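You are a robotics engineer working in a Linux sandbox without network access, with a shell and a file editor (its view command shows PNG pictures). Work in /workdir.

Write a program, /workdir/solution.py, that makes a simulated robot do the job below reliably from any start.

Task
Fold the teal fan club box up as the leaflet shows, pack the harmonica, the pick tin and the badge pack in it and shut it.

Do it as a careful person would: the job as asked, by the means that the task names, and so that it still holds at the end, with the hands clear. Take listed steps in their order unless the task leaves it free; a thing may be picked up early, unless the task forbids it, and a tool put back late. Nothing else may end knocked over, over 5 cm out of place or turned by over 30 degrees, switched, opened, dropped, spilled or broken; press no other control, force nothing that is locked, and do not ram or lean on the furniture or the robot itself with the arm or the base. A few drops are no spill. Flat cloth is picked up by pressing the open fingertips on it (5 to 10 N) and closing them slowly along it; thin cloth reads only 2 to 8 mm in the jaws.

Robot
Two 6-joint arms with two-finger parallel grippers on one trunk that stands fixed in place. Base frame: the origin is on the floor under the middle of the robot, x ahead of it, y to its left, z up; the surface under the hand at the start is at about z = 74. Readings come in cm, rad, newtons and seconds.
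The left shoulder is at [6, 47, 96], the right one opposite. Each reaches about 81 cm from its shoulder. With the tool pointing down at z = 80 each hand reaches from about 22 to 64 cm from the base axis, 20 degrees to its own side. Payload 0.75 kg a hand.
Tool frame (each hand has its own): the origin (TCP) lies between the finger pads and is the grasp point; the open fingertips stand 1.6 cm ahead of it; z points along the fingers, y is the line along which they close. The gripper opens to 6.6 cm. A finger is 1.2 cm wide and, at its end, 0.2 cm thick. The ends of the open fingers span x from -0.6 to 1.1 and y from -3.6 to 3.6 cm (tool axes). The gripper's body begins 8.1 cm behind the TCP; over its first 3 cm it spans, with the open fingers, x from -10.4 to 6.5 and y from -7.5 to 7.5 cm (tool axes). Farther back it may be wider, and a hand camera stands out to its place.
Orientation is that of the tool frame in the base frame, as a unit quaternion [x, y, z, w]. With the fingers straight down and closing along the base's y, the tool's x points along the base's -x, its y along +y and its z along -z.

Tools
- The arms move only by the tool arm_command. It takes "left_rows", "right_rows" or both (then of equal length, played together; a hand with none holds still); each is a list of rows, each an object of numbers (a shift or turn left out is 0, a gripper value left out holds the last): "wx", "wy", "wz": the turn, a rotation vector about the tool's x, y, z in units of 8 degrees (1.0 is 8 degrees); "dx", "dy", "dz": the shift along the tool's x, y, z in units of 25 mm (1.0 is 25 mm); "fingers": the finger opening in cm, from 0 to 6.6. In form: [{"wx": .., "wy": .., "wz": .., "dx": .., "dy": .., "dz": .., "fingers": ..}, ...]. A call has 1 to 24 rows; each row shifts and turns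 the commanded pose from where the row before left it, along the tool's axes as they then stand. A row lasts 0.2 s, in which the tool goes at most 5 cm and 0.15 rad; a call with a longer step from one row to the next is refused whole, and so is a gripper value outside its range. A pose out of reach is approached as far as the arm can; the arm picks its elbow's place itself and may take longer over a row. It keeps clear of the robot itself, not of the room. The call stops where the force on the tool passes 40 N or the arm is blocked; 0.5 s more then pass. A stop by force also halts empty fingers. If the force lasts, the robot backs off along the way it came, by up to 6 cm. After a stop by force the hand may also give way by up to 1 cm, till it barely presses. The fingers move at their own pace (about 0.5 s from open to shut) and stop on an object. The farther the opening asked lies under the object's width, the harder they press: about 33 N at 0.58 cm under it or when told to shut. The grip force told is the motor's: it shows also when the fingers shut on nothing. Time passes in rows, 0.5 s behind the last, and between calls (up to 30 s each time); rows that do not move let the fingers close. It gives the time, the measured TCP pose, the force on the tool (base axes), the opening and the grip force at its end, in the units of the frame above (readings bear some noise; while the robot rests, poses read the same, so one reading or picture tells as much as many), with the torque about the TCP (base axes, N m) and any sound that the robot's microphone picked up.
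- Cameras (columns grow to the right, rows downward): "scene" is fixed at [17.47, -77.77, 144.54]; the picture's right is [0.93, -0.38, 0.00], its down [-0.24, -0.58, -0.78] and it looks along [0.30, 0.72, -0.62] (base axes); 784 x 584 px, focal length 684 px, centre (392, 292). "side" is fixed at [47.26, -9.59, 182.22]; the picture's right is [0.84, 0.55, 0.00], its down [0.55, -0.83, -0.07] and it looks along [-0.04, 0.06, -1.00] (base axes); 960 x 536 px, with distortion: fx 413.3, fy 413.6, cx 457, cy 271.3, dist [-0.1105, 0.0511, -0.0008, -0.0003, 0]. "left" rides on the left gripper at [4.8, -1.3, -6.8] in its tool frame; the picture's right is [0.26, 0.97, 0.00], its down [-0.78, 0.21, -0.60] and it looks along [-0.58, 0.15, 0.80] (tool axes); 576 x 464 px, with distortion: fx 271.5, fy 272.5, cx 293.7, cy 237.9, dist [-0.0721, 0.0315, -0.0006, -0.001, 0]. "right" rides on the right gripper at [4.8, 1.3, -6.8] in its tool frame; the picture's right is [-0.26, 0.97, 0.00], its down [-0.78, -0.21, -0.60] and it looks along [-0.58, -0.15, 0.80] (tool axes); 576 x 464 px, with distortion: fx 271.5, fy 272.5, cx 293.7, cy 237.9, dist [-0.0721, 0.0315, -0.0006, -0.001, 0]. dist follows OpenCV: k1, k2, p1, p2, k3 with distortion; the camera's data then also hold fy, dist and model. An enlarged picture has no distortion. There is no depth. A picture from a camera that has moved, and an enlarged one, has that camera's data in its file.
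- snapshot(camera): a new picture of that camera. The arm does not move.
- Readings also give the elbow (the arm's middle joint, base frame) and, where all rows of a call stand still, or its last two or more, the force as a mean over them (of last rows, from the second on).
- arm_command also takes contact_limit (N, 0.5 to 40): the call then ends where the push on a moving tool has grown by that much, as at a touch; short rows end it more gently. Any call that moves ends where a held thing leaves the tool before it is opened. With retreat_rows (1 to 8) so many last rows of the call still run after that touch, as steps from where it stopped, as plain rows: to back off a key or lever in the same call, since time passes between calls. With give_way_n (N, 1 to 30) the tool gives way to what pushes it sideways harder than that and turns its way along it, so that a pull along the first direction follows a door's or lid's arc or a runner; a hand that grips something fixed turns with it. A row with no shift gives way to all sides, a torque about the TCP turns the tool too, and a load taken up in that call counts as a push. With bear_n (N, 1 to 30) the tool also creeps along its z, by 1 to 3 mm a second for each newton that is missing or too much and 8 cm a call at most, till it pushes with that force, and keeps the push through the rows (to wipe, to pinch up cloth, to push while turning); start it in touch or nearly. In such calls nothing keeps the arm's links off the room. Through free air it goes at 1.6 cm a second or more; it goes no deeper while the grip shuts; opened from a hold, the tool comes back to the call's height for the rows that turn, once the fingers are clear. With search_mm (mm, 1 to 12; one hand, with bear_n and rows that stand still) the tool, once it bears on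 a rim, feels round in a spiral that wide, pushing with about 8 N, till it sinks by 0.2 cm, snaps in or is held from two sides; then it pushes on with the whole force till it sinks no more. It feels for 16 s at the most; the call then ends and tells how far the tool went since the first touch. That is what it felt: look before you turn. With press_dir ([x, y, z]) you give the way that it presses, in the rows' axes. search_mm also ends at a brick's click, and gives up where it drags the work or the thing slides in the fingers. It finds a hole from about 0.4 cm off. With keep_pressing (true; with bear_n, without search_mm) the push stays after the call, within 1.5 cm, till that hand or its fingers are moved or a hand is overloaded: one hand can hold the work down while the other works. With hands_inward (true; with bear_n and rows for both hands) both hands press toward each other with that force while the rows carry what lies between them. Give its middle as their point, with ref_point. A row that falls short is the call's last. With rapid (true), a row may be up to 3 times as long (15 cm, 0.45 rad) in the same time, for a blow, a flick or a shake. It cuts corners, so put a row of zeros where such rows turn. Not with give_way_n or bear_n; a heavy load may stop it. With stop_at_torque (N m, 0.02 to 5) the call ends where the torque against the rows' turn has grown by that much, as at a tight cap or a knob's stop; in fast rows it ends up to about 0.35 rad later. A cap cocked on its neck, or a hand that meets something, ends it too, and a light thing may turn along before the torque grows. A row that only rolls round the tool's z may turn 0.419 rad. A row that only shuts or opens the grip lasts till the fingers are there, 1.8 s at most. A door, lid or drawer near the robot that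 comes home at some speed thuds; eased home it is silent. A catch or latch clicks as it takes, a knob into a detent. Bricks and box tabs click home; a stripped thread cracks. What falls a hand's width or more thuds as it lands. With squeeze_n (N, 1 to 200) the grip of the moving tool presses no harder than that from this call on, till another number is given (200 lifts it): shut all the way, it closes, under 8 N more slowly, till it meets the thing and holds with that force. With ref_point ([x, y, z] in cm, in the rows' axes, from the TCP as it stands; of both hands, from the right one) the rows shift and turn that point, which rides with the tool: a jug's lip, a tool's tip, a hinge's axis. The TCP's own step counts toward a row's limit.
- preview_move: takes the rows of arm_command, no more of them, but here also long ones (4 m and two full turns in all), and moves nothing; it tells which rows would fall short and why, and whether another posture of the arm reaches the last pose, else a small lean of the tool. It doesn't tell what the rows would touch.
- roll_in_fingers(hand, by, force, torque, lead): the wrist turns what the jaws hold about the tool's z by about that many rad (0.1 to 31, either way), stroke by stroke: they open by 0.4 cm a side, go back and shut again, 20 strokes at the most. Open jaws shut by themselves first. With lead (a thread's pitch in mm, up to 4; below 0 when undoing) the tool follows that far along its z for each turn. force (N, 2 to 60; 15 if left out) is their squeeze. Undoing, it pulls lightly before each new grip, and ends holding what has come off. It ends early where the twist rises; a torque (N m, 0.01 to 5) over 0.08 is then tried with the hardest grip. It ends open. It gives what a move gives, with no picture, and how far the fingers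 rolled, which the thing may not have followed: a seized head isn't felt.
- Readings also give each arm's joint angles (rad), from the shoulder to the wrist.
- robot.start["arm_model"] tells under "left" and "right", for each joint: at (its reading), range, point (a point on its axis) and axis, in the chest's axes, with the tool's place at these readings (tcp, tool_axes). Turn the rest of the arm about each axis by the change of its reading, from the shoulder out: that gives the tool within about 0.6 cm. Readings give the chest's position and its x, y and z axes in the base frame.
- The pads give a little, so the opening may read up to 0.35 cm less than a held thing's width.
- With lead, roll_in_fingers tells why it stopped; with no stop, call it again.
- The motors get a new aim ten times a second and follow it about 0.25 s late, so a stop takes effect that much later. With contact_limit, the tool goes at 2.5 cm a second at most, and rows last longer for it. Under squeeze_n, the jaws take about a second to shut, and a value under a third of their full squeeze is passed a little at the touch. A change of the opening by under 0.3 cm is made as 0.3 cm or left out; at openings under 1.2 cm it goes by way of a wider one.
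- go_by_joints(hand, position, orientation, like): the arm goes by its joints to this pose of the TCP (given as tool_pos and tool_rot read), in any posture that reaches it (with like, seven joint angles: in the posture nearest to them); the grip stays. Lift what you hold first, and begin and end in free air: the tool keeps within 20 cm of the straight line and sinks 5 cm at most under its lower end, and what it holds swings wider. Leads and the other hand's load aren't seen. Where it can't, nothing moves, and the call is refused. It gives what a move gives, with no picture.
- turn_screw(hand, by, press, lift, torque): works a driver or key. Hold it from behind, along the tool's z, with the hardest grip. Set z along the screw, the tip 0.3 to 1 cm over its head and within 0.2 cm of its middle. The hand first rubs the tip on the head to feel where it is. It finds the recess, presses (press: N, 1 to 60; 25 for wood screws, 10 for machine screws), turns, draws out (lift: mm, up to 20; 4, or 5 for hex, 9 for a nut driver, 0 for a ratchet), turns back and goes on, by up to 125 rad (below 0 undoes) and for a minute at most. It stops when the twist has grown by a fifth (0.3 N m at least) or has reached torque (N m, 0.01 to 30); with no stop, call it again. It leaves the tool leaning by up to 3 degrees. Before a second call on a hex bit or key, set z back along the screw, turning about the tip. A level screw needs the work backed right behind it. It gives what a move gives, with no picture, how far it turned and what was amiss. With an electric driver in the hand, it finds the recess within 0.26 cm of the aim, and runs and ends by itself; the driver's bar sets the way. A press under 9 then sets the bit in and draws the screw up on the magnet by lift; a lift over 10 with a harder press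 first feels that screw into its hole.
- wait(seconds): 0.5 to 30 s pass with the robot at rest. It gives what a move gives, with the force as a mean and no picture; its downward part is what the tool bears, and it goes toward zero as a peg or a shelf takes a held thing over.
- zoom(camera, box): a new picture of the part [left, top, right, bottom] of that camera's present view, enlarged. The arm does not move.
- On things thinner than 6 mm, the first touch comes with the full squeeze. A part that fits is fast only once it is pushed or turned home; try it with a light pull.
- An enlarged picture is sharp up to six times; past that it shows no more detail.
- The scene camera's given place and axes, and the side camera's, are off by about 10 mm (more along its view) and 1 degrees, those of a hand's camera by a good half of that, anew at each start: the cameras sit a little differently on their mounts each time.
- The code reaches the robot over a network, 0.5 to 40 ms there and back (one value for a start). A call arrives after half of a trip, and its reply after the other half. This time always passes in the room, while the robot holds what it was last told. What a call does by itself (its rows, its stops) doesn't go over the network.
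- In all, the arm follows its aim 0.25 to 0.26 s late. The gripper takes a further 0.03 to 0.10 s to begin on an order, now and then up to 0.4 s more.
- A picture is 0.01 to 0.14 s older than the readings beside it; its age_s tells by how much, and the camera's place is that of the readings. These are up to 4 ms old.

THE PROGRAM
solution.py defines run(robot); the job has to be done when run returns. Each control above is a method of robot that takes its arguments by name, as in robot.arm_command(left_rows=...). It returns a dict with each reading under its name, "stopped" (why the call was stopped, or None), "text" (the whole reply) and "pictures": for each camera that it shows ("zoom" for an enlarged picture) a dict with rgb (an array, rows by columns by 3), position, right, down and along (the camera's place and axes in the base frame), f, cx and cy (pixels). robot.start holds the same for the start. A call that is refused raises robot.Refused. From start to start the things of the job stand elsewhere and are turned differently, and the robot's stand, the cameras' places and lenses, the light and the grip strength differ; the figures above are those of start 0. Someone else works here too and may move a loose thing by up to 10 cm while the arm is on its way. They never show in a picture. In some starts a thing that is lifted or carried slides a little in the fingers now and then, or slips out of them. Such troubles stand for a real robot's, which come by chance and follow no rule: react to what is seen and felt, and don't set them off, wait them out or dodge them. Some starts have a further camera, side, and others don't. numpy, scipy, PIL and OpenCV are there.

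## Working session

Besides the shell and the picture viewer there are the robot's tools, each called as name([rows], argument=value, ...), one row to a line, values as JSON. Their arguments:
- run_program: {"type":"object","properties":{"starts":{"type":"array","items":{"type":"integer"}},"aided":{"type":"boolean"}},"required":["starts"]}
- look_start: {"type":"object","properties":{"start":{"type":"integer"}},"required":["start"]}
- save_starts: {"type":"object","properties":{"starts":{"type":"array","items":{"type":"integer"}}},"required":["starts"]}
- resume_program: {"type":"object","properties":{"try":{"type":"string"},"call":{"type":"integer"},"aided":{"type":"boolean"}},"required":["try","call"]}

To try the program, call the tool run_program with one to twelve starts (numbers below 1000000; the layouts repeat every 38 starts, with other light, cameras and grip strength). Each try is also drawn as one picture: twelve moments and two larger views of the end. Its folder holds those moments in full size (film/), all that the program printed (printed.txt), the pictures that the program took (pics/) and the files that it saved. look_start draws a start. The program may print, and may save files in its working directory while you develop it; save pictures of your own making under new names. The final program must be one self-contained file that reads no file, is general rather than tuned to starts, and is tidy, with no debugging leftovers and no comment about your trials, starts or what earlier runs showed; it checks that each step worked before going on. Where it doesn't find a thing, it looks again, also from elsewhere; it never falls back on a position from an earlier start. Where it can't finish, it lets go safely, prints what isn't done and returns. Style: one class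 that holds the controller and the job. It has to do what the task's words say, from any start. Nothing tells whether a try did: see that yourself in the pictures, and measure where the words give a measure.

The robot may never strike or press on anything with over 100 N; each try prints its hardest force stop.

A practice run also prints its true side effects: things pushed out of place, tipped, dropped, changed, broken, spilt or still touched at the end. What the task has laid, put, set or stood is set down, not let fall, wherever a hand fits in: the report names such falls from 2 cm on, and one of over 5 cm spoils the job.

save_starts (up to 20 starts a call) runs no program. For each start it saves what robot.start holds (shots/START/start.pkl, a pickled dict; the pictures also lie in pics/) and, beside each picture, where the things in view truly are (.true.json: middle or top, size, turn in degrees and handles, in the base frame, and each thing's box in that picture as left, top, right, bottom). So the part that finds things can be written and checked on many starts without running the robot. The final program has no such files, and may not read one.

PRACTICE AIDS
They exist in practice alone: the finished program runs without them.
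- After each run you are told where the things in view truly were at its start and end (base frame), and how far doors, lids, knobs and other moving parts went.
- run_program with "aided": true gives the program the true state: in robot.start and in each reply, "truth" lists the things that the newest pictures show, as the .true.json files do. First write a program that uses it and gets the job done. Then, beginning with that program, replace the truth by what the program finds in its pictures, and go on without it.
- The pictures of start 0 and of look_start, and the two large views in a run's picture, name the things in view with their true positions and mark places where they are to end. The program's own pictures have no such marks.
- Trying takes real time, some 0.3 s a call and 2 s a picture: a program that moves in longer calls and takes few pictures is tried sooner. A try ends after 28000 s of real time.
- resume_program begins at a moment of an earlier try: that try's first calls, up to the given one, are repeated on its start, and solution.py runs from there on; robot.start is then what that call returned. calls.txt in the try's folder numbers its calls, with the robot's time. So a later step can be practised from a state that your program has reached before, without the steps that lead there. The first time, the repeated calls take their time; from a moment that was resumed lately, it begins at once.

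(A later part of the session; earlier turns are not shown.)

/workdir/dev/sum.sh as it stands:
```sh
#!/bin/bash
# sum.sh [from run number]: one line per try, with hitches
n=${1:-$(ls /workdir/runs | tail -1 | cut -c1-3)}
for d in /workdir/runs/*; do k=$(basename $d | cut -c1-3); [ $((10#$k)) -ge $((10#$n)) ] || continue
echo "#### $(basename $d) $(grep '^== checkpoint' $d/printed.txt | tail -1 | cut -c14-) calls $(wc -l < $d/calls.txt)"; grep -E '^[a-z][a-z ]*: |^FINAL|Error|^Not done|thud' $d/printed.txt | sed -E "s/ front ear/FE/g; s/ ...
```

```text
truly, at the end (base frame, cm): teal fan club box middle [35.5, -9.7, 74.1], turned 178.0 degrees; harmonica middle [34.9, -15.1, 75.2], turned 178.0 degrees; teal fan club box inside top [35.5, -9.9, 74.3], turned 178.0 degrees; pick tin middle [32.5, -7.7, 75.2], turned -90.0 degrees; badge pack middle [39.0, -7.6, 75.3], turned -92.0 degrees; teal fan club box right back ear middle [29.8, -17.8, 76.7], turned to 89.4 degrees (shut 90.0, open 0.0); teal fan club box back wall middle [35.2, -18.5, 76.7], turned to 87.4 degrees (shut 90.0, open 0.0); teal fan club box left back ear middle [40.6, -18.2, 76.7], turned to 89.4 degrees (shut 90.0, open 0.0); picking board middle [39.8, 19.4, 74.4], turned 132.0 degrees; teal fan club box lid middle [35.5, -10.4, 79.4], turned to 91.1 degrees (shut 90.0, open 0.0); teal fan club box right lid wing middle [27.9, -9.8, 77.4], turned to 92.8 degrees (shut 90.0, open 0.0); teal fan club box right side middle [27.3, -9.4, 76.7], turned to 89.2 degrees (shut 90.0, open 0.0); teal fan club box left lid wing middle [43.1, -10.3, 77.4], turned to 92.6 degrees (shut 90.0, open 0.0); teal fan club box left side middle [43.7, -10.0, 76.7], turned to 89.2 degrees (shut 90.0, open 0.0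); teal fan club box wall top middle [35.8, -1.3, 79.2], turned to 88.9 degrees (shut 90.0, open 0.0); teal fan club box lid flap middle [35.8, -2.2, 77.5], turned to 88.3 degrees (shut 90.0, open 0.0)
truly, parts that move: teal fan club box right front ear turns from 90 (shut) to 0 (open) degrees: -0 at the start, -25 to 140.4 on the way, 89.6 at the end; teal fan club box right side turns from 90 (shut) to 0 (open) degrees: -0 at the start, -0 to 145.2 on the way, 89.2 at the end; teal fan club box front wall turns from 90 (shut) to 0 (open) degrees: -0 at the start, -1.2 to 93.9 on the way, 89.4 at the end; teal fan club box wall top turns from 90 (shut) to 0 (open) degrees: -0 at the start, -3 to 93.9 on the way, 88.9 at the end; teal fan club box inner wall turns from 90 (shut) to 0 (open) degrees: 0 at the start, 0 to 126.1 on the way, 90.3 at the end; teal fan club box right back ear turns from 90 (shut) to 0 (open) degrees: 0 at the start, -25 to 134.7 on the way, 89.4 at the end; teal fan club box back wall turns from 90 (shut) to 0 (open) degrees: -0 at the start, -0.9 to 90.5 on the way, 87.4 at the end; teal fan club box left front ear turns from 90 (shut) to 0 (open) degrees: -0 at the start, -14.5 to 142.5 on the way, 89.6 at the end

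start 158: the program ran to its end; ended at 1419 s after 824 calls; force stops 1, the hardest at 48 N; side effects: none; picture: runs/078_start158/film.png
truly, at the start (base frame, cm): teal fan club box middle [43.2, -16.3, 74.2], turned 153.0 degrees; harmonica middle [55.7, 34.0, 75.8], turned -175.0 degrees; teal fan club box inside top [43.1, -16.4, 74.3], turned 153.0 degrees; pick tin middle [56.5, 26.0, 75.8], turned -175.0 degrees; badge pack middle [57.4, 16.6, 75.9], turned -175.0 degrees; teal fan club box right side middle [33.7, -11.4, 74.2], turned to -0.0 degrees (shut 90.0, open 0.0); picking board middle [56.6, 24.5, 74.4], turned -175.0 degrees; teal fan club box right front ear middle [38.9, -1.4, 74.2], turned to -0.0 degrees (shut 90.0, open 0.0); teal fan club box right back ear middle [28.6, -21.2, 74.2], turned to -0.0 degrees (shut 90.0, open 0.0); teal fan club box front wall middle [48.3, -6.4, 74.2], turned to -0.0 degrees (shut 90.0, open 0.0); teal fan club box wall top middle [49.7, -3.8, 74.2], turned to -0.0 degrees (shut 90.0, open 0.0); teal fan club box back wall middle [38.0, -26.2, 74.2], turned to -0.1 degrees (shut 90.0, open 0.0); teal fan club box inner wall middle [50.9, -1.4, 74.2], turned to 0.0 degrees (shut 90.0, open 0.0); teal fan club box left side middle [52.6, -21.2, 74.2], turned to -0.0 degrees (shut 90.0, open 0.0); teal fan club box left front ear middle [57.8, -11.2, 74.2], turned to -0.0 degrees (shut 90.0, open 0.0); teal fan club box right lid wing middle [24.4, -31.5, 74.1], turned to 0.0 degrees (shut 90.0, open 0.0)
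truly, at the end (base frame, cm): teal fan club box middle [35.7, -10.0, 74.1], turned 179.0 degrees; harmonica middle [35.7, -15.1, 75.2], turned -180.0 degrees; teal fan club box inside top [35.7, -10.1, 74.3], turned 179.0 degrees; pick tin middle [32.7, -8.1, 75.2], turned 91.0 degrees; badge pack middle [39.1, -7.6, 75.3], turned 88.0 degrees; teal fan club box right back ear middle [30.1, -18.2, 76.7], turned to 89.4 degrees (shut 90.0, open 0.0); teal fan club box back wall middle [35.5, -18.7, 76.7], turned to 87.3 degrees (shut 90.0, open 0.0); teal fan club box left back ear middle [40.9, -18.4, 76.7], turned to 89.4 degrees (shut 90.0, open 0.0); teal fan club box lid middle [35.7, -10.7, 79.5], turned to 90.5 degrees (shut 90.0, open 0.0); teal fan club box right lid wing middle [27.9, -10.1, 77.5], turned to 88.4 degrees (shut 90.0, open 0.0); teal fan club box right side middle [27.5, -9.8, 76.7], turned to 89.4 degrees (shut 90.0, open 0.0); teal fan club box left lid wing middle [43.3, -10.4, 77.5], turned to 90.8 degrees (shut 90.0, open 0.0); teal fan club box left side middle [43.9, -10.1, 76.7], turned to 89.4 degrees (shut 90.0, open 0.0); picking board middle [56.6, 24.6, 74.4], turned -175.0 degrees; teal fan club box wall top middle [35.8, -1.6, 79.1], turned to 91.1 degrees (shut 90.0, open 0.0); teal fan club box lid flap middle [35.8, -2.4, 77.7], turned to 88.7 degrees (shut 90.0, open 0.0)
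truly, parts that move: teal fan club box right side turns from 90 (shut) to 0 (open) degrees: -0 at the start, -0 to 139.6 on the way, 89.4 at the end; teal fan club box right front ear turns from 90 (shut) to 0 (open) degrees: -0 at the start, -10.5 to 143.7 on the way, 89.6 at the end; teal fan club box right back ear turns from 90 (shut) to 0 (open) degrees: -0 at the start, -10.5 to 139.4 on the way, 89.4 at the end; teal fan club box front wall turns from 90 (shut) to 0 (open) degrees: -0 at the start, -3 to 95.8 on the way, 89.4 at the end; teal fan club box wall top turns from 90 (shut) to 0 (open) degrees: -0 at the start, -1.3 to 94 on the way, 91.1 at the end; teal fan club box back wall turns from 90 (shut) to 0 (open) degrees: -0.1 at the start, -0.8 to 90.5 on the way, 87.3 at the end; teal fan club box inner wall turns from 90 (shut) to 0 (open) degrees: 0 at the start, -0.1 to 122.1 on the way, 88.1 at the end; teal fan club box left side turns from 90 (shut) to 0 (open) degrees: -0 at the start, -0 to 143.5 on the way, 89.4 at the end

start 159: the program ran to its end; ended at 1448 s after 838 calls; force stops 3, the hardest at 48 N; side effects: none; picture: runs/078_start159/film.png
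truly, at the start (base frame, cm): teal fan club box middle [42.6, -13.0, 74.2], turned 134.0 degrees; harmonica middle [36.6, 14.3, 75.8], turned -95.0 degrees; teal fan club box inside top [42.4, -13.1, 74.3], turned 134.0 degrees; pick tin middle [44.5, 13.5, 75.8], turned -95.0 degrees; badge pack middle [54.0, 12.7, 75.9], turned -95.0 degrees; picking board middle [46.0, 13.4, 74.4], turned -95.0 degrees; teal fan club box right front ear middle [43.3, 2.5, 74.2], turned to -0.0 degrees (shut 90.0, open 0.0); teal fan club box right side middle [35.2, -5.3, 74.2], turned to -0.0 degrees (shut 90.0, open 0.0); teal fan club box right back ear middle [27.2, -12.9, 74.2], turned to -0.0 degrees (shut 90.0, open 0.0); teal fan club box back wall middle [34.5, -20.7, 74.2], turned to -0.0 degrees (shut 90.0, open 0.0); teal fan club box inner wall middle [54.7, -1.4, 74.2], turned to 0.0 degrees (shut 90.0, open 0.0); teal fan club box wall top middle [52.7, -3.3, 74.2], turned to -0.0 degrees (shut 90.0, open 0.0); teal fan club box front wall middle [50.6, -5.2, 74.2], turned to -0.0 degrees (shut 90.0, open 0.0); teal fan club box right lid wing middle [19.9, -21.3, 74.1], turned to 0.0 degrees (shut 90.0, open 0.0); teal fan club box lid middle [26.8, -28.0, 74.1], turned to 0.0 degrees (shut 90.0, open 0.0); teal fan club box left back ear middle [41.9, -28.3, 74.2], turned to -0.0 degrees (shut 90.0, open 0.0)
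truly, at the end (base frame, cm): teal fan club box middle [34.9, -9.4, 74.1], turned -179.0 degrees; harmonica middle [34.2, -14.7, 75.2], turned 1.0 degrees; teal fan club box inside top [34.9, -9.6, 74.3], turned -179.0 degrees; pick tin middle [31.6, -7.8, 75.2], turned -87.0 degrees; badge pack middle [38.1, -7.1, 75.3], turned -89.0 degrees; teal fan club box right back ear middle [29.6, -17.8, 76.7], turned to 89.4 degrees (shut 90.0, open 0.0); teal fan club box back wall middle [35.0, -18.2, 76.7], turned to 87.3 degrees (shut 90.0, open 0.0); teal fan club box left back ear middle [40.3, -17.7, 76.7], turned to 89.4 degrees (shut 90.0, open 0.0); teal fan club box lid middle [34.9, -10.2, 79.5], turned to 90.4 degrees (shut 90.0, open 0.0); teal fan club box right lid wing middle [27.2, -9.8, 77.5], turned to 89.6 degrees (shut 90.0, open 0.0); teal fan club box right side middle [26.7, -9.5, 76.7], turned to 89.2 degrees (shut 90.0, open 0.0); teal fan club box left lid wing middle [42.5, -9.7, 77.6], turned to 91.4 degrees (shut 90.0, open 0.0); teal fan club box left side middle [43.0, -9.3, 76.7], turned to 89.2 degrees (shut 90.0, open 0.0); picking board middle [46.0, 13.4, 74.4], turned -95.0 degrees; teal fan club box wall top middle [34.8, -1.1, 79.2], turned to 89.2 degrees (shut 90.0, open 0.0); teal fan club box lid flap middle [34.8, -1.9, 77.8], turned to 88.8 degrees (shut 90.0, open 0.0)
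truly, parts that move: teal fan club box right front ear turns from 90 (shut) to 0 (open) degrees: -0 at the start, -19.7 to 137.8 on the way, 89.6 at the end; teal fan club box right side turns from 90 (shut) to 0 (open) degrees: -0 at the start, -0 to 143.2 on the way, 89.2 at the end; teal fan club box right back ear turns from 90 (shut) to 0 (open) degrees: -0 at the start, -19.7 to 137.3 on the way, 89.4 at the end; teal fan club box back wall turns from 90 (shut) to 0 (open) degrees: -0 at the start, -1.4 to 90.5 on the way, 87.3 at the end; teal fan club box inner wall turns from 90 (shut) to 0 (open) degrees: 0 at the start, -0.2 to 127.2 on the way, 90 at the end; teal fan club box wall top turns from 90 (shut) to 0 (open) degrees: -0 at the start, -1.9 to 94 on the way, 89.2 at the end; teal fan club box front wall turns from 90 (shut) to 0 (open) degrees: -0 at the start, -0.4 to 94.8 on the way, 89.4 at the end; teal fan club box right lid wing turns from 90 (shut) to 0 (open) degrees: 0 at the start, 0 to 151.2 on the way, 89.6 at the end

start 160: the program ran to its end; ended at 1562 s after 928 calls; force stops 3, the hardest at 44 N; side effects: none; picture: runs/078_start160/film.png
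truly, at the start (base frame, cm): teal fan club box middle [39.6, -1.5, 74.1], turned -148.0 degrees; harmonica middle [41.7, 33.3, 75.8], turned -108.0 degrees; teal fan club box inside top [39.7, -1.7, 74.3], turned -148.0 degrees; pick tin middle [49.3, 30.9, 75.8], turned -108.0 degrees; badge pack middle [58.4, 28.1, 75.9], turned -108.0 degrees; teal fan club box right side middle [30.5, -7.2, 74.1], turned to -0.0 degrees (shut 90.0, open 0.0); teal fan club box right back ear middle [36.5, -16.6, 74.1], turned to 0.0 degrees (shut 90.0, open 0.0); teal fan club box back wall middle [45.5, -11.0, 74.1], turned to -0.0 degrees (shut 90.0, open 0.0); teal fan club box right front ear middle [24.6, 2.3, 74.1], turned to -0.0 degrees (shut 90.0, open 0.0); teal fan club box front wall middle [33.6, 7.9, 74.1], turned to -0.0 degrees (shut 90.0, open 0.0); teal fan club box wall top middle [32.1, 10.3, 74.1], turned to -0.0 degrees (shut 90.0, open 0.0); teal fan club box left side middle [48.6, 4.2, 74.1], turned to -0.0 degrees (shut 90.0, open 0.0); teal fan club box inner wall middle [30.6, 12.7, 74.1], turned to 0.0 degrees (shut 90.0, open 0.0); teal fan club box left back ear middle [54.5, -5.3, 74.1], turned to 0.0 degrees (shut 90.0, open 0.0); teal fan club box left front ear middle [42.6, 13.7, 74.1], turned to -0.0 degrees (shut 90.0, open 0.0); picking board middle [50.8, 30.5, 74.4], turned -108.0 degrees
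truly, at the end (base frame, cm): teal fan club box middle [35.5, -10.0, 74.1], turned 177.0 degrees; harmonica middle [34.6, -13.8, 75.2], turned 178.0 degrees; teal fan club box inside top [35.5, -10.2, 74.3], turned 177.0 degrees; pick tin middle [32.3, -8.1, 75.2], turned -91.0 degrees; badge pack middle [38.7, -8.1, 75.3], turned -93.0 degrees; teal fan club box right back ear middle [29.8, -18.1, 76.7], turned to 89.4 degrees (shut 90.0, open 0.0); teal fan club box back wall middle [35.1, -18.8, 76.7], turned to 87.3 degrees (shut 90.0, open 0.0); teal fan club box left back ear middle [40.5, -18.6, 76.7], turned to 89.4 degrees (shut 90.0, open 0.0); teal fan club box lid middle [35.5, -10.7, 79.4], turned to 90.9 degrees (shut 90.0, open 0.0); teal fan club box right lid wing middle [27.8, -10.0, 77.5], turned to 90.1 degrees (shut 90.0, open 0.0); teal fan club box right side middle [27.4, -9.6, 76.7], turned to 89.4 degrees (shut 90.0, open 0.0); picking board middle [50.8, 30.5, 74.4], turned -108.0 degrees; teal fan club box left lid wing middle [43.1, -10.7, 77.5], turned to 92.5 degrees (shut 90.0, open 0.0); teal fan club box left side middle [43.7, -10.4, 76.7], turned to 89.4 degrees (shut 90.0, open 0.0); teal fan club box wall top middle [35.9, -1.6, 79.2], turned to 90.3 degrees (shut 90.0, open 0.0); teal fan club box lid flap middle [35.9, -2.5, 77.6], turned to 88.4 degrees (shut 90.0, open 0.0)
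truly, parts that move: teal fan club box right side turns from 90 (shut) to 0 (open) degrees: -0 at the start, -0 to 141.9 on the way, 89.4 at the end; teal fan club box right back ear turns from 90 (shut) to 0 (open) degrees: 0 at the start, -15.6 to 138.5 on the way, 89.4 at the end; teal fan club box back wall turns from 90 (shut) to 0 (open) degrees: -0 at the start, -0.8 to 90.5 on the way, 87.3 at the end; teal fan club box right front ear turns from 90 (shut) to 0 (open) degrees: -0 at the start, -15.7 to 137.1 on the way, 89.6 at the end; teal fan club box front wall turns from 90 (shut) to 0 (open) degrees: -0 at the start, -1.2 to 94.1 on the way, 89.4 at the end; teal fan club box wall top turns from 90 (shut) to 0 (open) degrees: -0 at the start, -3.1 to 94 on the way, 90.3 at the end; teal fan club box left side turns from 90 (shut) to 0 (open) degrees: -0 at the start, -0 to 143.7 on the way, 89.4 at the end; teal fan club box inner wall turns from 90 (shut) to 0 (open) degrees: 0 at the start, 0 to 125.7 on the way, 88.9 at the end

start 162: the program ran to its end; ended at 1522 s after 876 calls; force stops 2, the hardest at 47 N; side effects: none; picture: runs/078_start162/film.png
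truly, at the start (base frame, cm): teal fan club box middle [44.3, -13.4, 74.1], turned 152.0 degrees; harmonica middle [51.1, 35.7, 75.8], turned -174.0 degrees; teal fan club box inside top [44.2, -13.6, 74.3], turned 152.0 degrees; pick tin middle [51.9, 27.7, 75.8], turned -174.0 degrees; badge pack middle [52.9, 18.3, 75.9], turned -174.0 degrees; teal fan club box right side middle [34.9, -8.4, 74.1], turned to -0.0 degrees (shut 90.0, open 0.0); teal fan club box right back ear middle [29.7, -18.2, 74.1], turned to 0.0 degrees (shut 90.0, open 0.0); teal fan club box right front ear middle [40.2, 1.5, 74.1], turned to -0.0 degrees (shut 90.0, open 0.0); teal fan club box back wall middle [39.1, -23.3, 74.1], turned to -0.0 degrees (shut 90.0, open 0.0); teal fan club box front wall middle [49.6, -3.6, 74.1], turned to -0.0 degrees (shut 90.0, open 0.0); teal fan club box wall top middle [50.9, -1.1, 74.1], turned to -0.0 degrees (shut 90.0, open 0.0); teal fan club box inner wall middle [52.2, 1.4, 74.1], turned to 0.0 degrees (shut 90.0, open 0.0); teal fan club box right lid wing middle [25.4, -28.5, 74.1], turned to 0.0 degrees (shut 90.0, open 0.0); teal fan club box left side middle [53.7, -18.4, 74.1], turned to -0.0 degrees (shut 90.0, open 0.0); picking board middle [52.0, 26.2, 74.4], turned -174.0 degrees; teal fan club box lid middle [34.1, -32.7, 74.1], turned to 0.0 degrees (shut 90.0, open 0.0)
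truly, at the end (base frame, cm): teal fan club box middle [35.5, -9.4, 74.1], turned -180.0 degrees; harmonica middle [34.1, -14.4, 75.2], turned 180.0 degrees; teal fan club box inside top [35.5, -9.6, 74.3], turned -180.0 degrees; pick tin middle [32.2, -7.7, 75.2], turned 93.0 degrees; badge pack middle [38.8, -7.4, 75.3], turned 91.0 degrees; teal fan club box right back ear middle [30.1, -17.8, 76.7], turned to 89.4 degrees (shut 90.0, open 0.0); teal fan club box back wall middle [35.5, -18.2, 76.7], turned to 87.3 degrees (shut 90.0, open 0.0); teal fan club box left back ear middle [40.9, -17.8, 76.7], turned to 89.4 degrees (shut 90.0, open 0.0); teal fan club box lid middle [35.5, -10.2, 79.4], turned to 91.0 degrees (shut 90.0, open 0.0); teal fan club box right lid wing middle [27.7, -9.8, 77.5], turned to 87.8 degrees (shut 90.0, open 0.0); teal fan club box right side middle [27.3, -9.5, 76.7], turned to 89.4 degrees (shut 90.0, open 0.0); teal fan club box left lid wing middle [43.1, -9.8, 77.5], turned to 91.7 degrees (shut 90.0, open 0.0); picking board middle [52.1, 26.2, 74.4], turned -174.0 degrees; teal fan club box left side middle [43.6, -9.4, 76.7], turned to 89.4 degrees (shut 90.0, open 0.0); teal fan club box wall top middle [35.4, -1.1, 79.1], turned to 91.1 degrees (shut 90.0, open 0.0); teal fan club box lid flap middle [35.4, -1.9, 77.6], turned to 88.4 degrees (shut 90.0, open 0.0)
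truly, parts that move: teal fan club box right side turns from 90 (shut) to 0 (open) degrees: -0 at the start, -0 to 142.8 on the way, 89.4 at the end; teal fan club box right back ear turns from 90 (shut) to 0 (open) degrees: 0 at the start, -18.4 to 138.9 on the way, 89.4 at the end; teal fan club box right front ear turns from 90 (shut) to 0 (open) degrees: -0 at the start, -18.4 to 138.3 on the way, 89.6 at the end; teal fan club box back wall turns from 90 (shut) to 0 (open) degrees: -0 at the start, -1.4 to 90.5 on the way, 87.3 at the end; teal fan club box front wall turns from 90 (shut) to 0 (open) degrees: -0 at the start, -1.6 to 96.2 on the way, 89.4 at the end; teal fan club box wall top turns from 90 (shut) to 0 (open) degrees: -0 at the start, -3.7 to 94.1 on the way, 91.1 at the end; teal fan club box inner wall turns from 90 (shut) to 0 (open) degrees: 0 at the start, -0.5 to 123.9 on the way, 88 at the end; teal fan club box right lid wing turns from 90 (shut) to 0 (open) degrees: 0 at the start, 0 to 148.1 on the way, 87.8 at the end

start 163: the program ran to its end; ended at 1544 s after 902 calls; force stops 3, the hardest at 48 N; side effects: none; picture: runs/078_start163/film.png
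truly, at the start (base frame, cm): teal fan club box middle [32.3, -11.8, 74.2], turned -152.0 degrees; harmonica middle [50.6, 18.6, 75.8], turned 72.0 degrees; teal fan club box inside top [32.4, -11.9, 74.3], turned -152.0 degrees; pick tin middle [43.0, 21.0, 75.8], turned 72.0 degrees; badge pack middle [33.9, 23.9, 75.9], turned 72.0 degrees; teal fan club box left side middle [41.8, -6.8, 74.2], turned to -0.0 degrees (shut 90.0, open 0.0); teal fan club box front wall middle [27.1, -1.9, 74.2], turned to -0.0 degrees (shut 90.0, open 0.0); teal fan club box left front ear middle [36.5, 3.1, 74.2], turned to -0.0 degrees (shut 90.0, open 0.0); teal fan club box wall top middle [25.8, 0.6, 74.2], turned to -0.0 degrees (shut 90.0, open 0.0); picking board middle [41.5, 21.5, 74.4], turned 72.0 degrees; teal fan club box inner wall middle [24.5, 3.1, 74.2], turned to 0.0 degrees (shut 90.0, open 0.0); teal fan club box back wall middle [37.5, -21.7, 74.2], turned to -0.1 degrees (shut 90.0, open 0.0); teal fan club box right side middle [22.9, -16.8, 74.2], turned to -0.0 degrees (shut 90.0, open 0.0); teal fan club box left back ear middle [46.9, -16.7, 74.2], turned to -0.0 degrees (shut 90.0, open 0.0); teal fan club box right front ear middle [17.7, -6.8, 74.2], turned to -0.0 degrees (shut 90.0, open 0.0); teal fan club box right back ear middle [28.1, -26.6, 74.2], turned to -0.0 degrees (shut 90.0, open 0.0)
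truly, at the end (base frame, cm): teal fan club box middle [35.5, -10.0, 74.1], turned 178.0 degrees; harmonica middle [34.0, -13.7, 75.2], turned 179.0 degrees; teal fan club box inside top [35.5, -10.2, 74.3], turned 178.0 degrees; pick tin middle [32.3, -7.9, 75.2], turned 96.0 degrees; badge pack middle [38.7, -7.7, 75.3], turned -91.0 degrees; teal fan club box right back ear middle [29.9, -18.2, 76.7], turned to 89.4 degrees (shut 90.0, open 0.0); teal fan club box back wall middle [35.3, -18.8, 76.7], turned to 87.4 degrees (shut 90.0, open 0.0); teal fan club box left back ear middle [40.7, -18.5, 76.7], turned to 89.4 degrees (shut 90.0, open 0.0); teal fan club box lid middle [35.5, -10.8, 79.2], turned to 91.9 degrees (shut 90.0, open 0.0); picking board middle [41.5, 21.4, 74.4], turned 72.0 degrees; teal fan club box right lid wing middle [27.8, -10.2, 77.3], turned to 89.9 degrees (shut 90.0, open 0.0); teal fan club box right side middle [27.3, -9.8, 76.7], turned to 89.3 degrees (shut 90.0, open 0.0); teal fan club box left lid wing middle [43.2, -10.6, 77.3], turned to 89.6 degrees (shut 90.0, open 0.0); teal fan club box left side middle [43.7, -10.3, 76.7], turned to 89.3 degrees (shut 90.0, open 0.0); teal fan club box wall top middle [35.8, -1.7, 79.2], turned to 89.7 degrees (shut 90.0, open 0.0); teal fan club box lid flap middle [35.7, -2.5, 77.3], turned to 87.7 degrees (shut 90.0, open 0.0)
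truly, parts that move: teal fan club box left side turns from 90 (shut) to 0 (open) degrees: -0 at the start, -0 to 142.5 on the way, 89.3 at the end; teal fan club box front wall turns from 90 (shut) to 0 (open) degrees: -0 at the start, -3.2 to 94.9 on the way, 89.4 at the end; teal fan club box left front ear turns from 90 (shut) to 0 (open) degrees: -0 at the start, -17.7 to 141.5 on the way, 89.6 at the end; teal fan club box wall top turns from 90 (shut) to 0 (open) degrees: -0 at the start, -2.4 to 94.6 on the way, 89.7 at the end; teal fan club box inner wall turns from 90 (shut) to 0 (open) degrees: 0 at the start, 0 to 123.4 on the way, 89.5 at the end; teal fan club box back wall turns from 90 (shut) to 0 (open) degrees: -0.1 at the start, -1.6 to 90.5 on the way, 87.4 at the end; teal fan club box right side turns from 90 (shut) to 0 (open) degrees: -0 at the start, -0 to 143.9 on the way, 89.3 at the end; teal fan club box left back ear turns from 90 (shut) to 0 (open) degrees: -0 at the start, -17.7 to 141.9 on the way, 89.4 at the end

start 167: the program ran to its end; ended at 1495 s after 885 calls; force stops 4, the hardest at 40 N; side effects: none; picture: runs/078_start167/film.png
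truly, at the start (base frame, cm): teal fan club box middle [44.1, -10.5, 74.1], turned 149.0 degrees; harmonica middle [41.1, 21.7, 75.8], turned -98.0 degrees; teal fan club box inside top [44.0, -10.6, 74.3], turned 149.0 degrees; pick tin middle [49.0, 20.6, 75.8], turned -98.0 degrees; badge pack middle [58.5, 19.3, 75.9], turned -98.0 degrees; teal fan club box right side middle [35.0, -4.9, 74.1], turned to 0.0 degrees (shut 90.0, open 0.0); teal fan club box right back ear middle [29.2, -14.4, 74.1], turned to 0.0 degrees (shut 90.0, open 0.0); teal fan club box right front ear middle [40.9, 4.7, 74.1], turned to -0.0 degrees (shut 90.0, open 0.0); teal fan club box back wall middle [38.2, -20.0, 74.1], turned to -0.0 degrees (shut 90.0, open 0.0); teal fan club box right lid wing middle [24.3, -24.4, 74.1], turned to 0.0 degrees (shut 90.0, open 0.0); picking board middle [50.5, 20.4, 74.4], turned -98.0 degrees; teal fan club box front wall middle [49.9, -1.0, 74.1], turned to -0.0 degrees (shut 90.0, open 0.0); teal fan club box lid middle [32.7, -29.1, 74.1], turned to 0.0 degrees (shut 90.0, open 0.0); teal fan club box wall top middle [51.4, 1.5, 74.1], turned to -0.0 degrees (shut 90.0, open 0.0); teal fan club box inner wall middle [52.8, 3.8, 74.1], turned to 0.0 degrees (shut 90.0, open 0.0); teal fan club box left side middle [53.2, -16.1, 74.1], turned to -0.0 degrees (shut 90.0, open 0.0)
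truly, at the end (base frame, cm): teal fan club box middle [35.3, -10.0, 74.1], turned 179.0 degrees; harmonica middle [34.7, -14.8, 75.2], turned 0.0 degrees; teal fan club box inside top [35.3, -10.2, 74.3], turned 179.0 degrees; pick tin middle [32.5, -8.0, 75.2], turned -90.0 degrees; badge pack middle [38.9, -7.8, 75.3], turned -91.0 degrees; teal fan club box right back ear middle [29.7, -18.3, 76.7], turned to 89.4 degrees (shut 90.0, open 0.0); teal fan club box back wall middle [35.1, -18.8, 76.7], turned to 87.2 degrees (shut 90.0, open 0.0); teal fan club box left back ear middle [40.5, -18.5, 76.7], turned to 89.4 degrees (shut 90.0, open 0.0); teal fan club box lid middle [35.3, -10.8, 79.6], turned to 89.5 degrees (shut 90.0, open 0.0); teal fan club box right lid wing middle [27.6, -10.2, 77.7], turned to 91.9 degrees (shut 90.0, open 0.0); teal fan club box right side middle [27.1, -9.9, 76.7], turned to 89.2 degrees (shut 90.0, open 0.0); teal fan club box left lid wing middle [43.0, -10.5, 77.7], turned to 89.5 degrees (shut 90.0, open 0.0); teal fan club box left side middle [43.5, -10.2, 76.7], turned to 89.2 degrees (shut 90.0, open 0.0); picking board middle [50.6, 20.4, 74.4], turned -98.0 degrees; teal fan club box lid flap middle [35.4, -2.5, 78.0], turned to 89.4 degrees (shut 90.0, open 0.0); teal fan club box wall top middle [35.4, -1.7, 79.2], turned to 88.2 degrees (shut 90.0, open 0.0)
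truly, parts that move: teal fan club box right side turns from 90 (shut) to 0 (open) degrees: 0 at the start, 0 to 143.7 on the way, 89.2 at the end; teal fan club box right back ear turns from 90 (shut) to 0 (open) degrees: 0 at the start, -21 to 135 on the way, 89.4 at the end; teal fan club box right front ear turns from 90 (shut) to 0 (open) degrees: -0 at the start, -21 to 136.7 on the way, 89.6 at the end; teal fan club box back wall turns from 90 (shut) to 0 (open) degrees: -0 at the start, -1.3 to 90.5 on the way, 87.2 at the end; teal fan club box right lid wing turns from 90 (shut) to 0 (open) degrees: 0 at the start, 0 to 155 on the way, 91.9 at the end; teal fan club box front wall turns from 90 (shut) to 0 (open) degrees: -0 at the start, -1.9 to 94 on the way, 89.4 at the end; teal fan club box lid turns from 90 (shut) to 0 (open) degrees: 0 at the start, -0.4 to 89.5 on the way, 89.5 at the end; teal fan club box wall top turns from 90 (shut) to 0 (open) degrees: -0 at the start, -4 to 94.5 on the way, 88.2 at the end
```

```bash
cd /workdir && dev/sum.sh 078 2>&1 | head -100 && wc src/*.py && cat dev/build.py
```

```text
#### 078_start152  s16 call 891 t 1480.5 calls 896
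FINAL {front: 89, top: 87, inner: 92, back: 87, lid: 90, flap: 89, near: 89, nearFE: 90, nearBE: 89, near wing: 91, far: 89, farFE: 90, farBE: 89, far wing: 93}
#### 078_start153  s16 call 861 t 1449.8 calls 866
FINAL {front: 89, top: 89, inner: 90, back: 87, lid: 91, flap: 88, near: 89, nearFE: 90, nearBE: 89, near wing: 89, far: 89, farFE: 90, farBE: 89, far wing: 90}
#### 078_start154  s16 call 876 t 1500.3 calls 881
FINAL {front: 89, top: 89, inner: 90, back: 87, lid: 91, flap: 88, near: 89, nearFE: 90, nearBE: 89, near wing: 91, far: 89, farFE: 90, farBE: 89, far wing: 92}
#### 078_start155  s16 call 837 t 1449.2 calls 842
FINAL {front: 89, top: 89, inner: 90, back: 87, lid: 89, flap: 90, near: 89, nearFE: 90, nearBE: 89, near wing: 91, far: 89, farFE: 90, farBE: 89, far wing: 93}
#### 078_start157  s16 call 852 t 1447.8 calls 857
FINAL {front: 89, top: 89, inner: 90, back: 87, lid: 91, flap: 88, near: 89, nearFE: 90, nearBE: 89, near wing: 93, far: 89, farFE: 90, farBE: 89, far wing: 93}
#### 078_start158  s16 call 819 t 1414.2 calls 824
FINAL {front: 89, top: 91, inner: 88, back: 87, lid: 90, flap: 89, near: 89, nearFE: 90, nearBE: 89, near wing: 88, far: 89, farFE: 90, farBE: 89, far wing: 91}
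#### 078_start159  s16 call 833 t 1443.0 calls 838
FINAL {front: 89, top: 89, inner: 90, back: 87, lid: 90, flap: 89, near: 89, nearFE: 90, nearBE: 89, near wing: 90, far: 89, farFE: 90, farBE: 89, far wing: 91}
#### 078_start160  s16 call 923 t 1557.5 calls 928
FINAL {front: 89, top: 90, inner: 89, back: 87, lid: 91, flap: 88, near: 89, nearFE: 90, nearBE: 89, near wing: 90, far: 89, farFE: 90, farBE: 89, far wing: 92}
#### 078_start162  s16 call 871 t 1517.1 calls 876
FINAL {front: 89, top: 91, inner: 88, back: 87, lid: 91, flap: 88, near: 89, nearFE: 90, nearBE: 89, near wing: 88, far: 89, farFE: 90, farBE: 89, far wing: 92}
#### 078_start163  s16 call 897 t 1539.0 calls 902
FINAL {front: 89, top: 90, inner: 90, back: 87, lid: 92, flap: 88, near: 89, nearFE: 90, nearBE: 89, near wing: 90, far: 89, farFE: 90, farBE: 89, far wing: 90}
#### 078_start167  s16 call 880 t 1490.3 calls 885
FINAL {front: 89, top: 88, inner: 91, back: 87, lid: 90, flap: 89, near: 89, nearFE: 90, nearBE: 89, near wing: 92, far: 89, farFE: 90, farBE: 89, far wing: 90}
#### 078_start98  s16 call 834 t 1437.6 calls 839
FINAL {front: 89, top: 90, inner: 89, back: 87, lid: 89, flap: 90, near: 89, nearFE: 90, nearBE: 89, near wing: 88, far: 89, farFE: 90, farBE: 89, far wing: 88}
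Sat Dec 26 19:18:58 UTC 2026
  414  2424 18188 src/a_geom.py
  502  3020 27353 src/b_core.py
  978  5724 50412 src/c_job.py
 1894 11168 95953 total
import sys,glob,base64,zlib,pickle,re
# build.py exp.py [RUN_START:step ...]  |  build.py final
src=''.join(open(f).read() for f in sorted(glob.glob('/workdir/src/*.py'))).rstrip()+'\n'
if sys.argv[1]!='final':
    cks=[]
    for a in sys.argv[2:]:
        r,k=a.split(':');r=r.replace('_','_start');d=pickle.load(open(f'/workdir/runs/{r}/ck_{"s"*k.isdigit()}{k}.pkl','rb'))
        d.setdefault('step',int(k)-1 if k.isdigit() else 7);cks.append(d);print(r,'call',d['n0'])
    saved=base64.b64encode(zlib.compress(pickle.dumps(cks))).decode() if cks else None
    src+=open('/workdir/dev/harness.py').read()+f'SAVED={saved!r}\n'+open(sys.argv[1]).read()
else:
    src=re.sub(r'^ *self\.(note|est|checkpoint)\(.*\n','',src,flags=re.M)+'\n\ndef run(robot):\n    BoxPacker(robot).run()\n'
compile(src,'s','exec');open('/workdir/solution.py','w').write(src)
```

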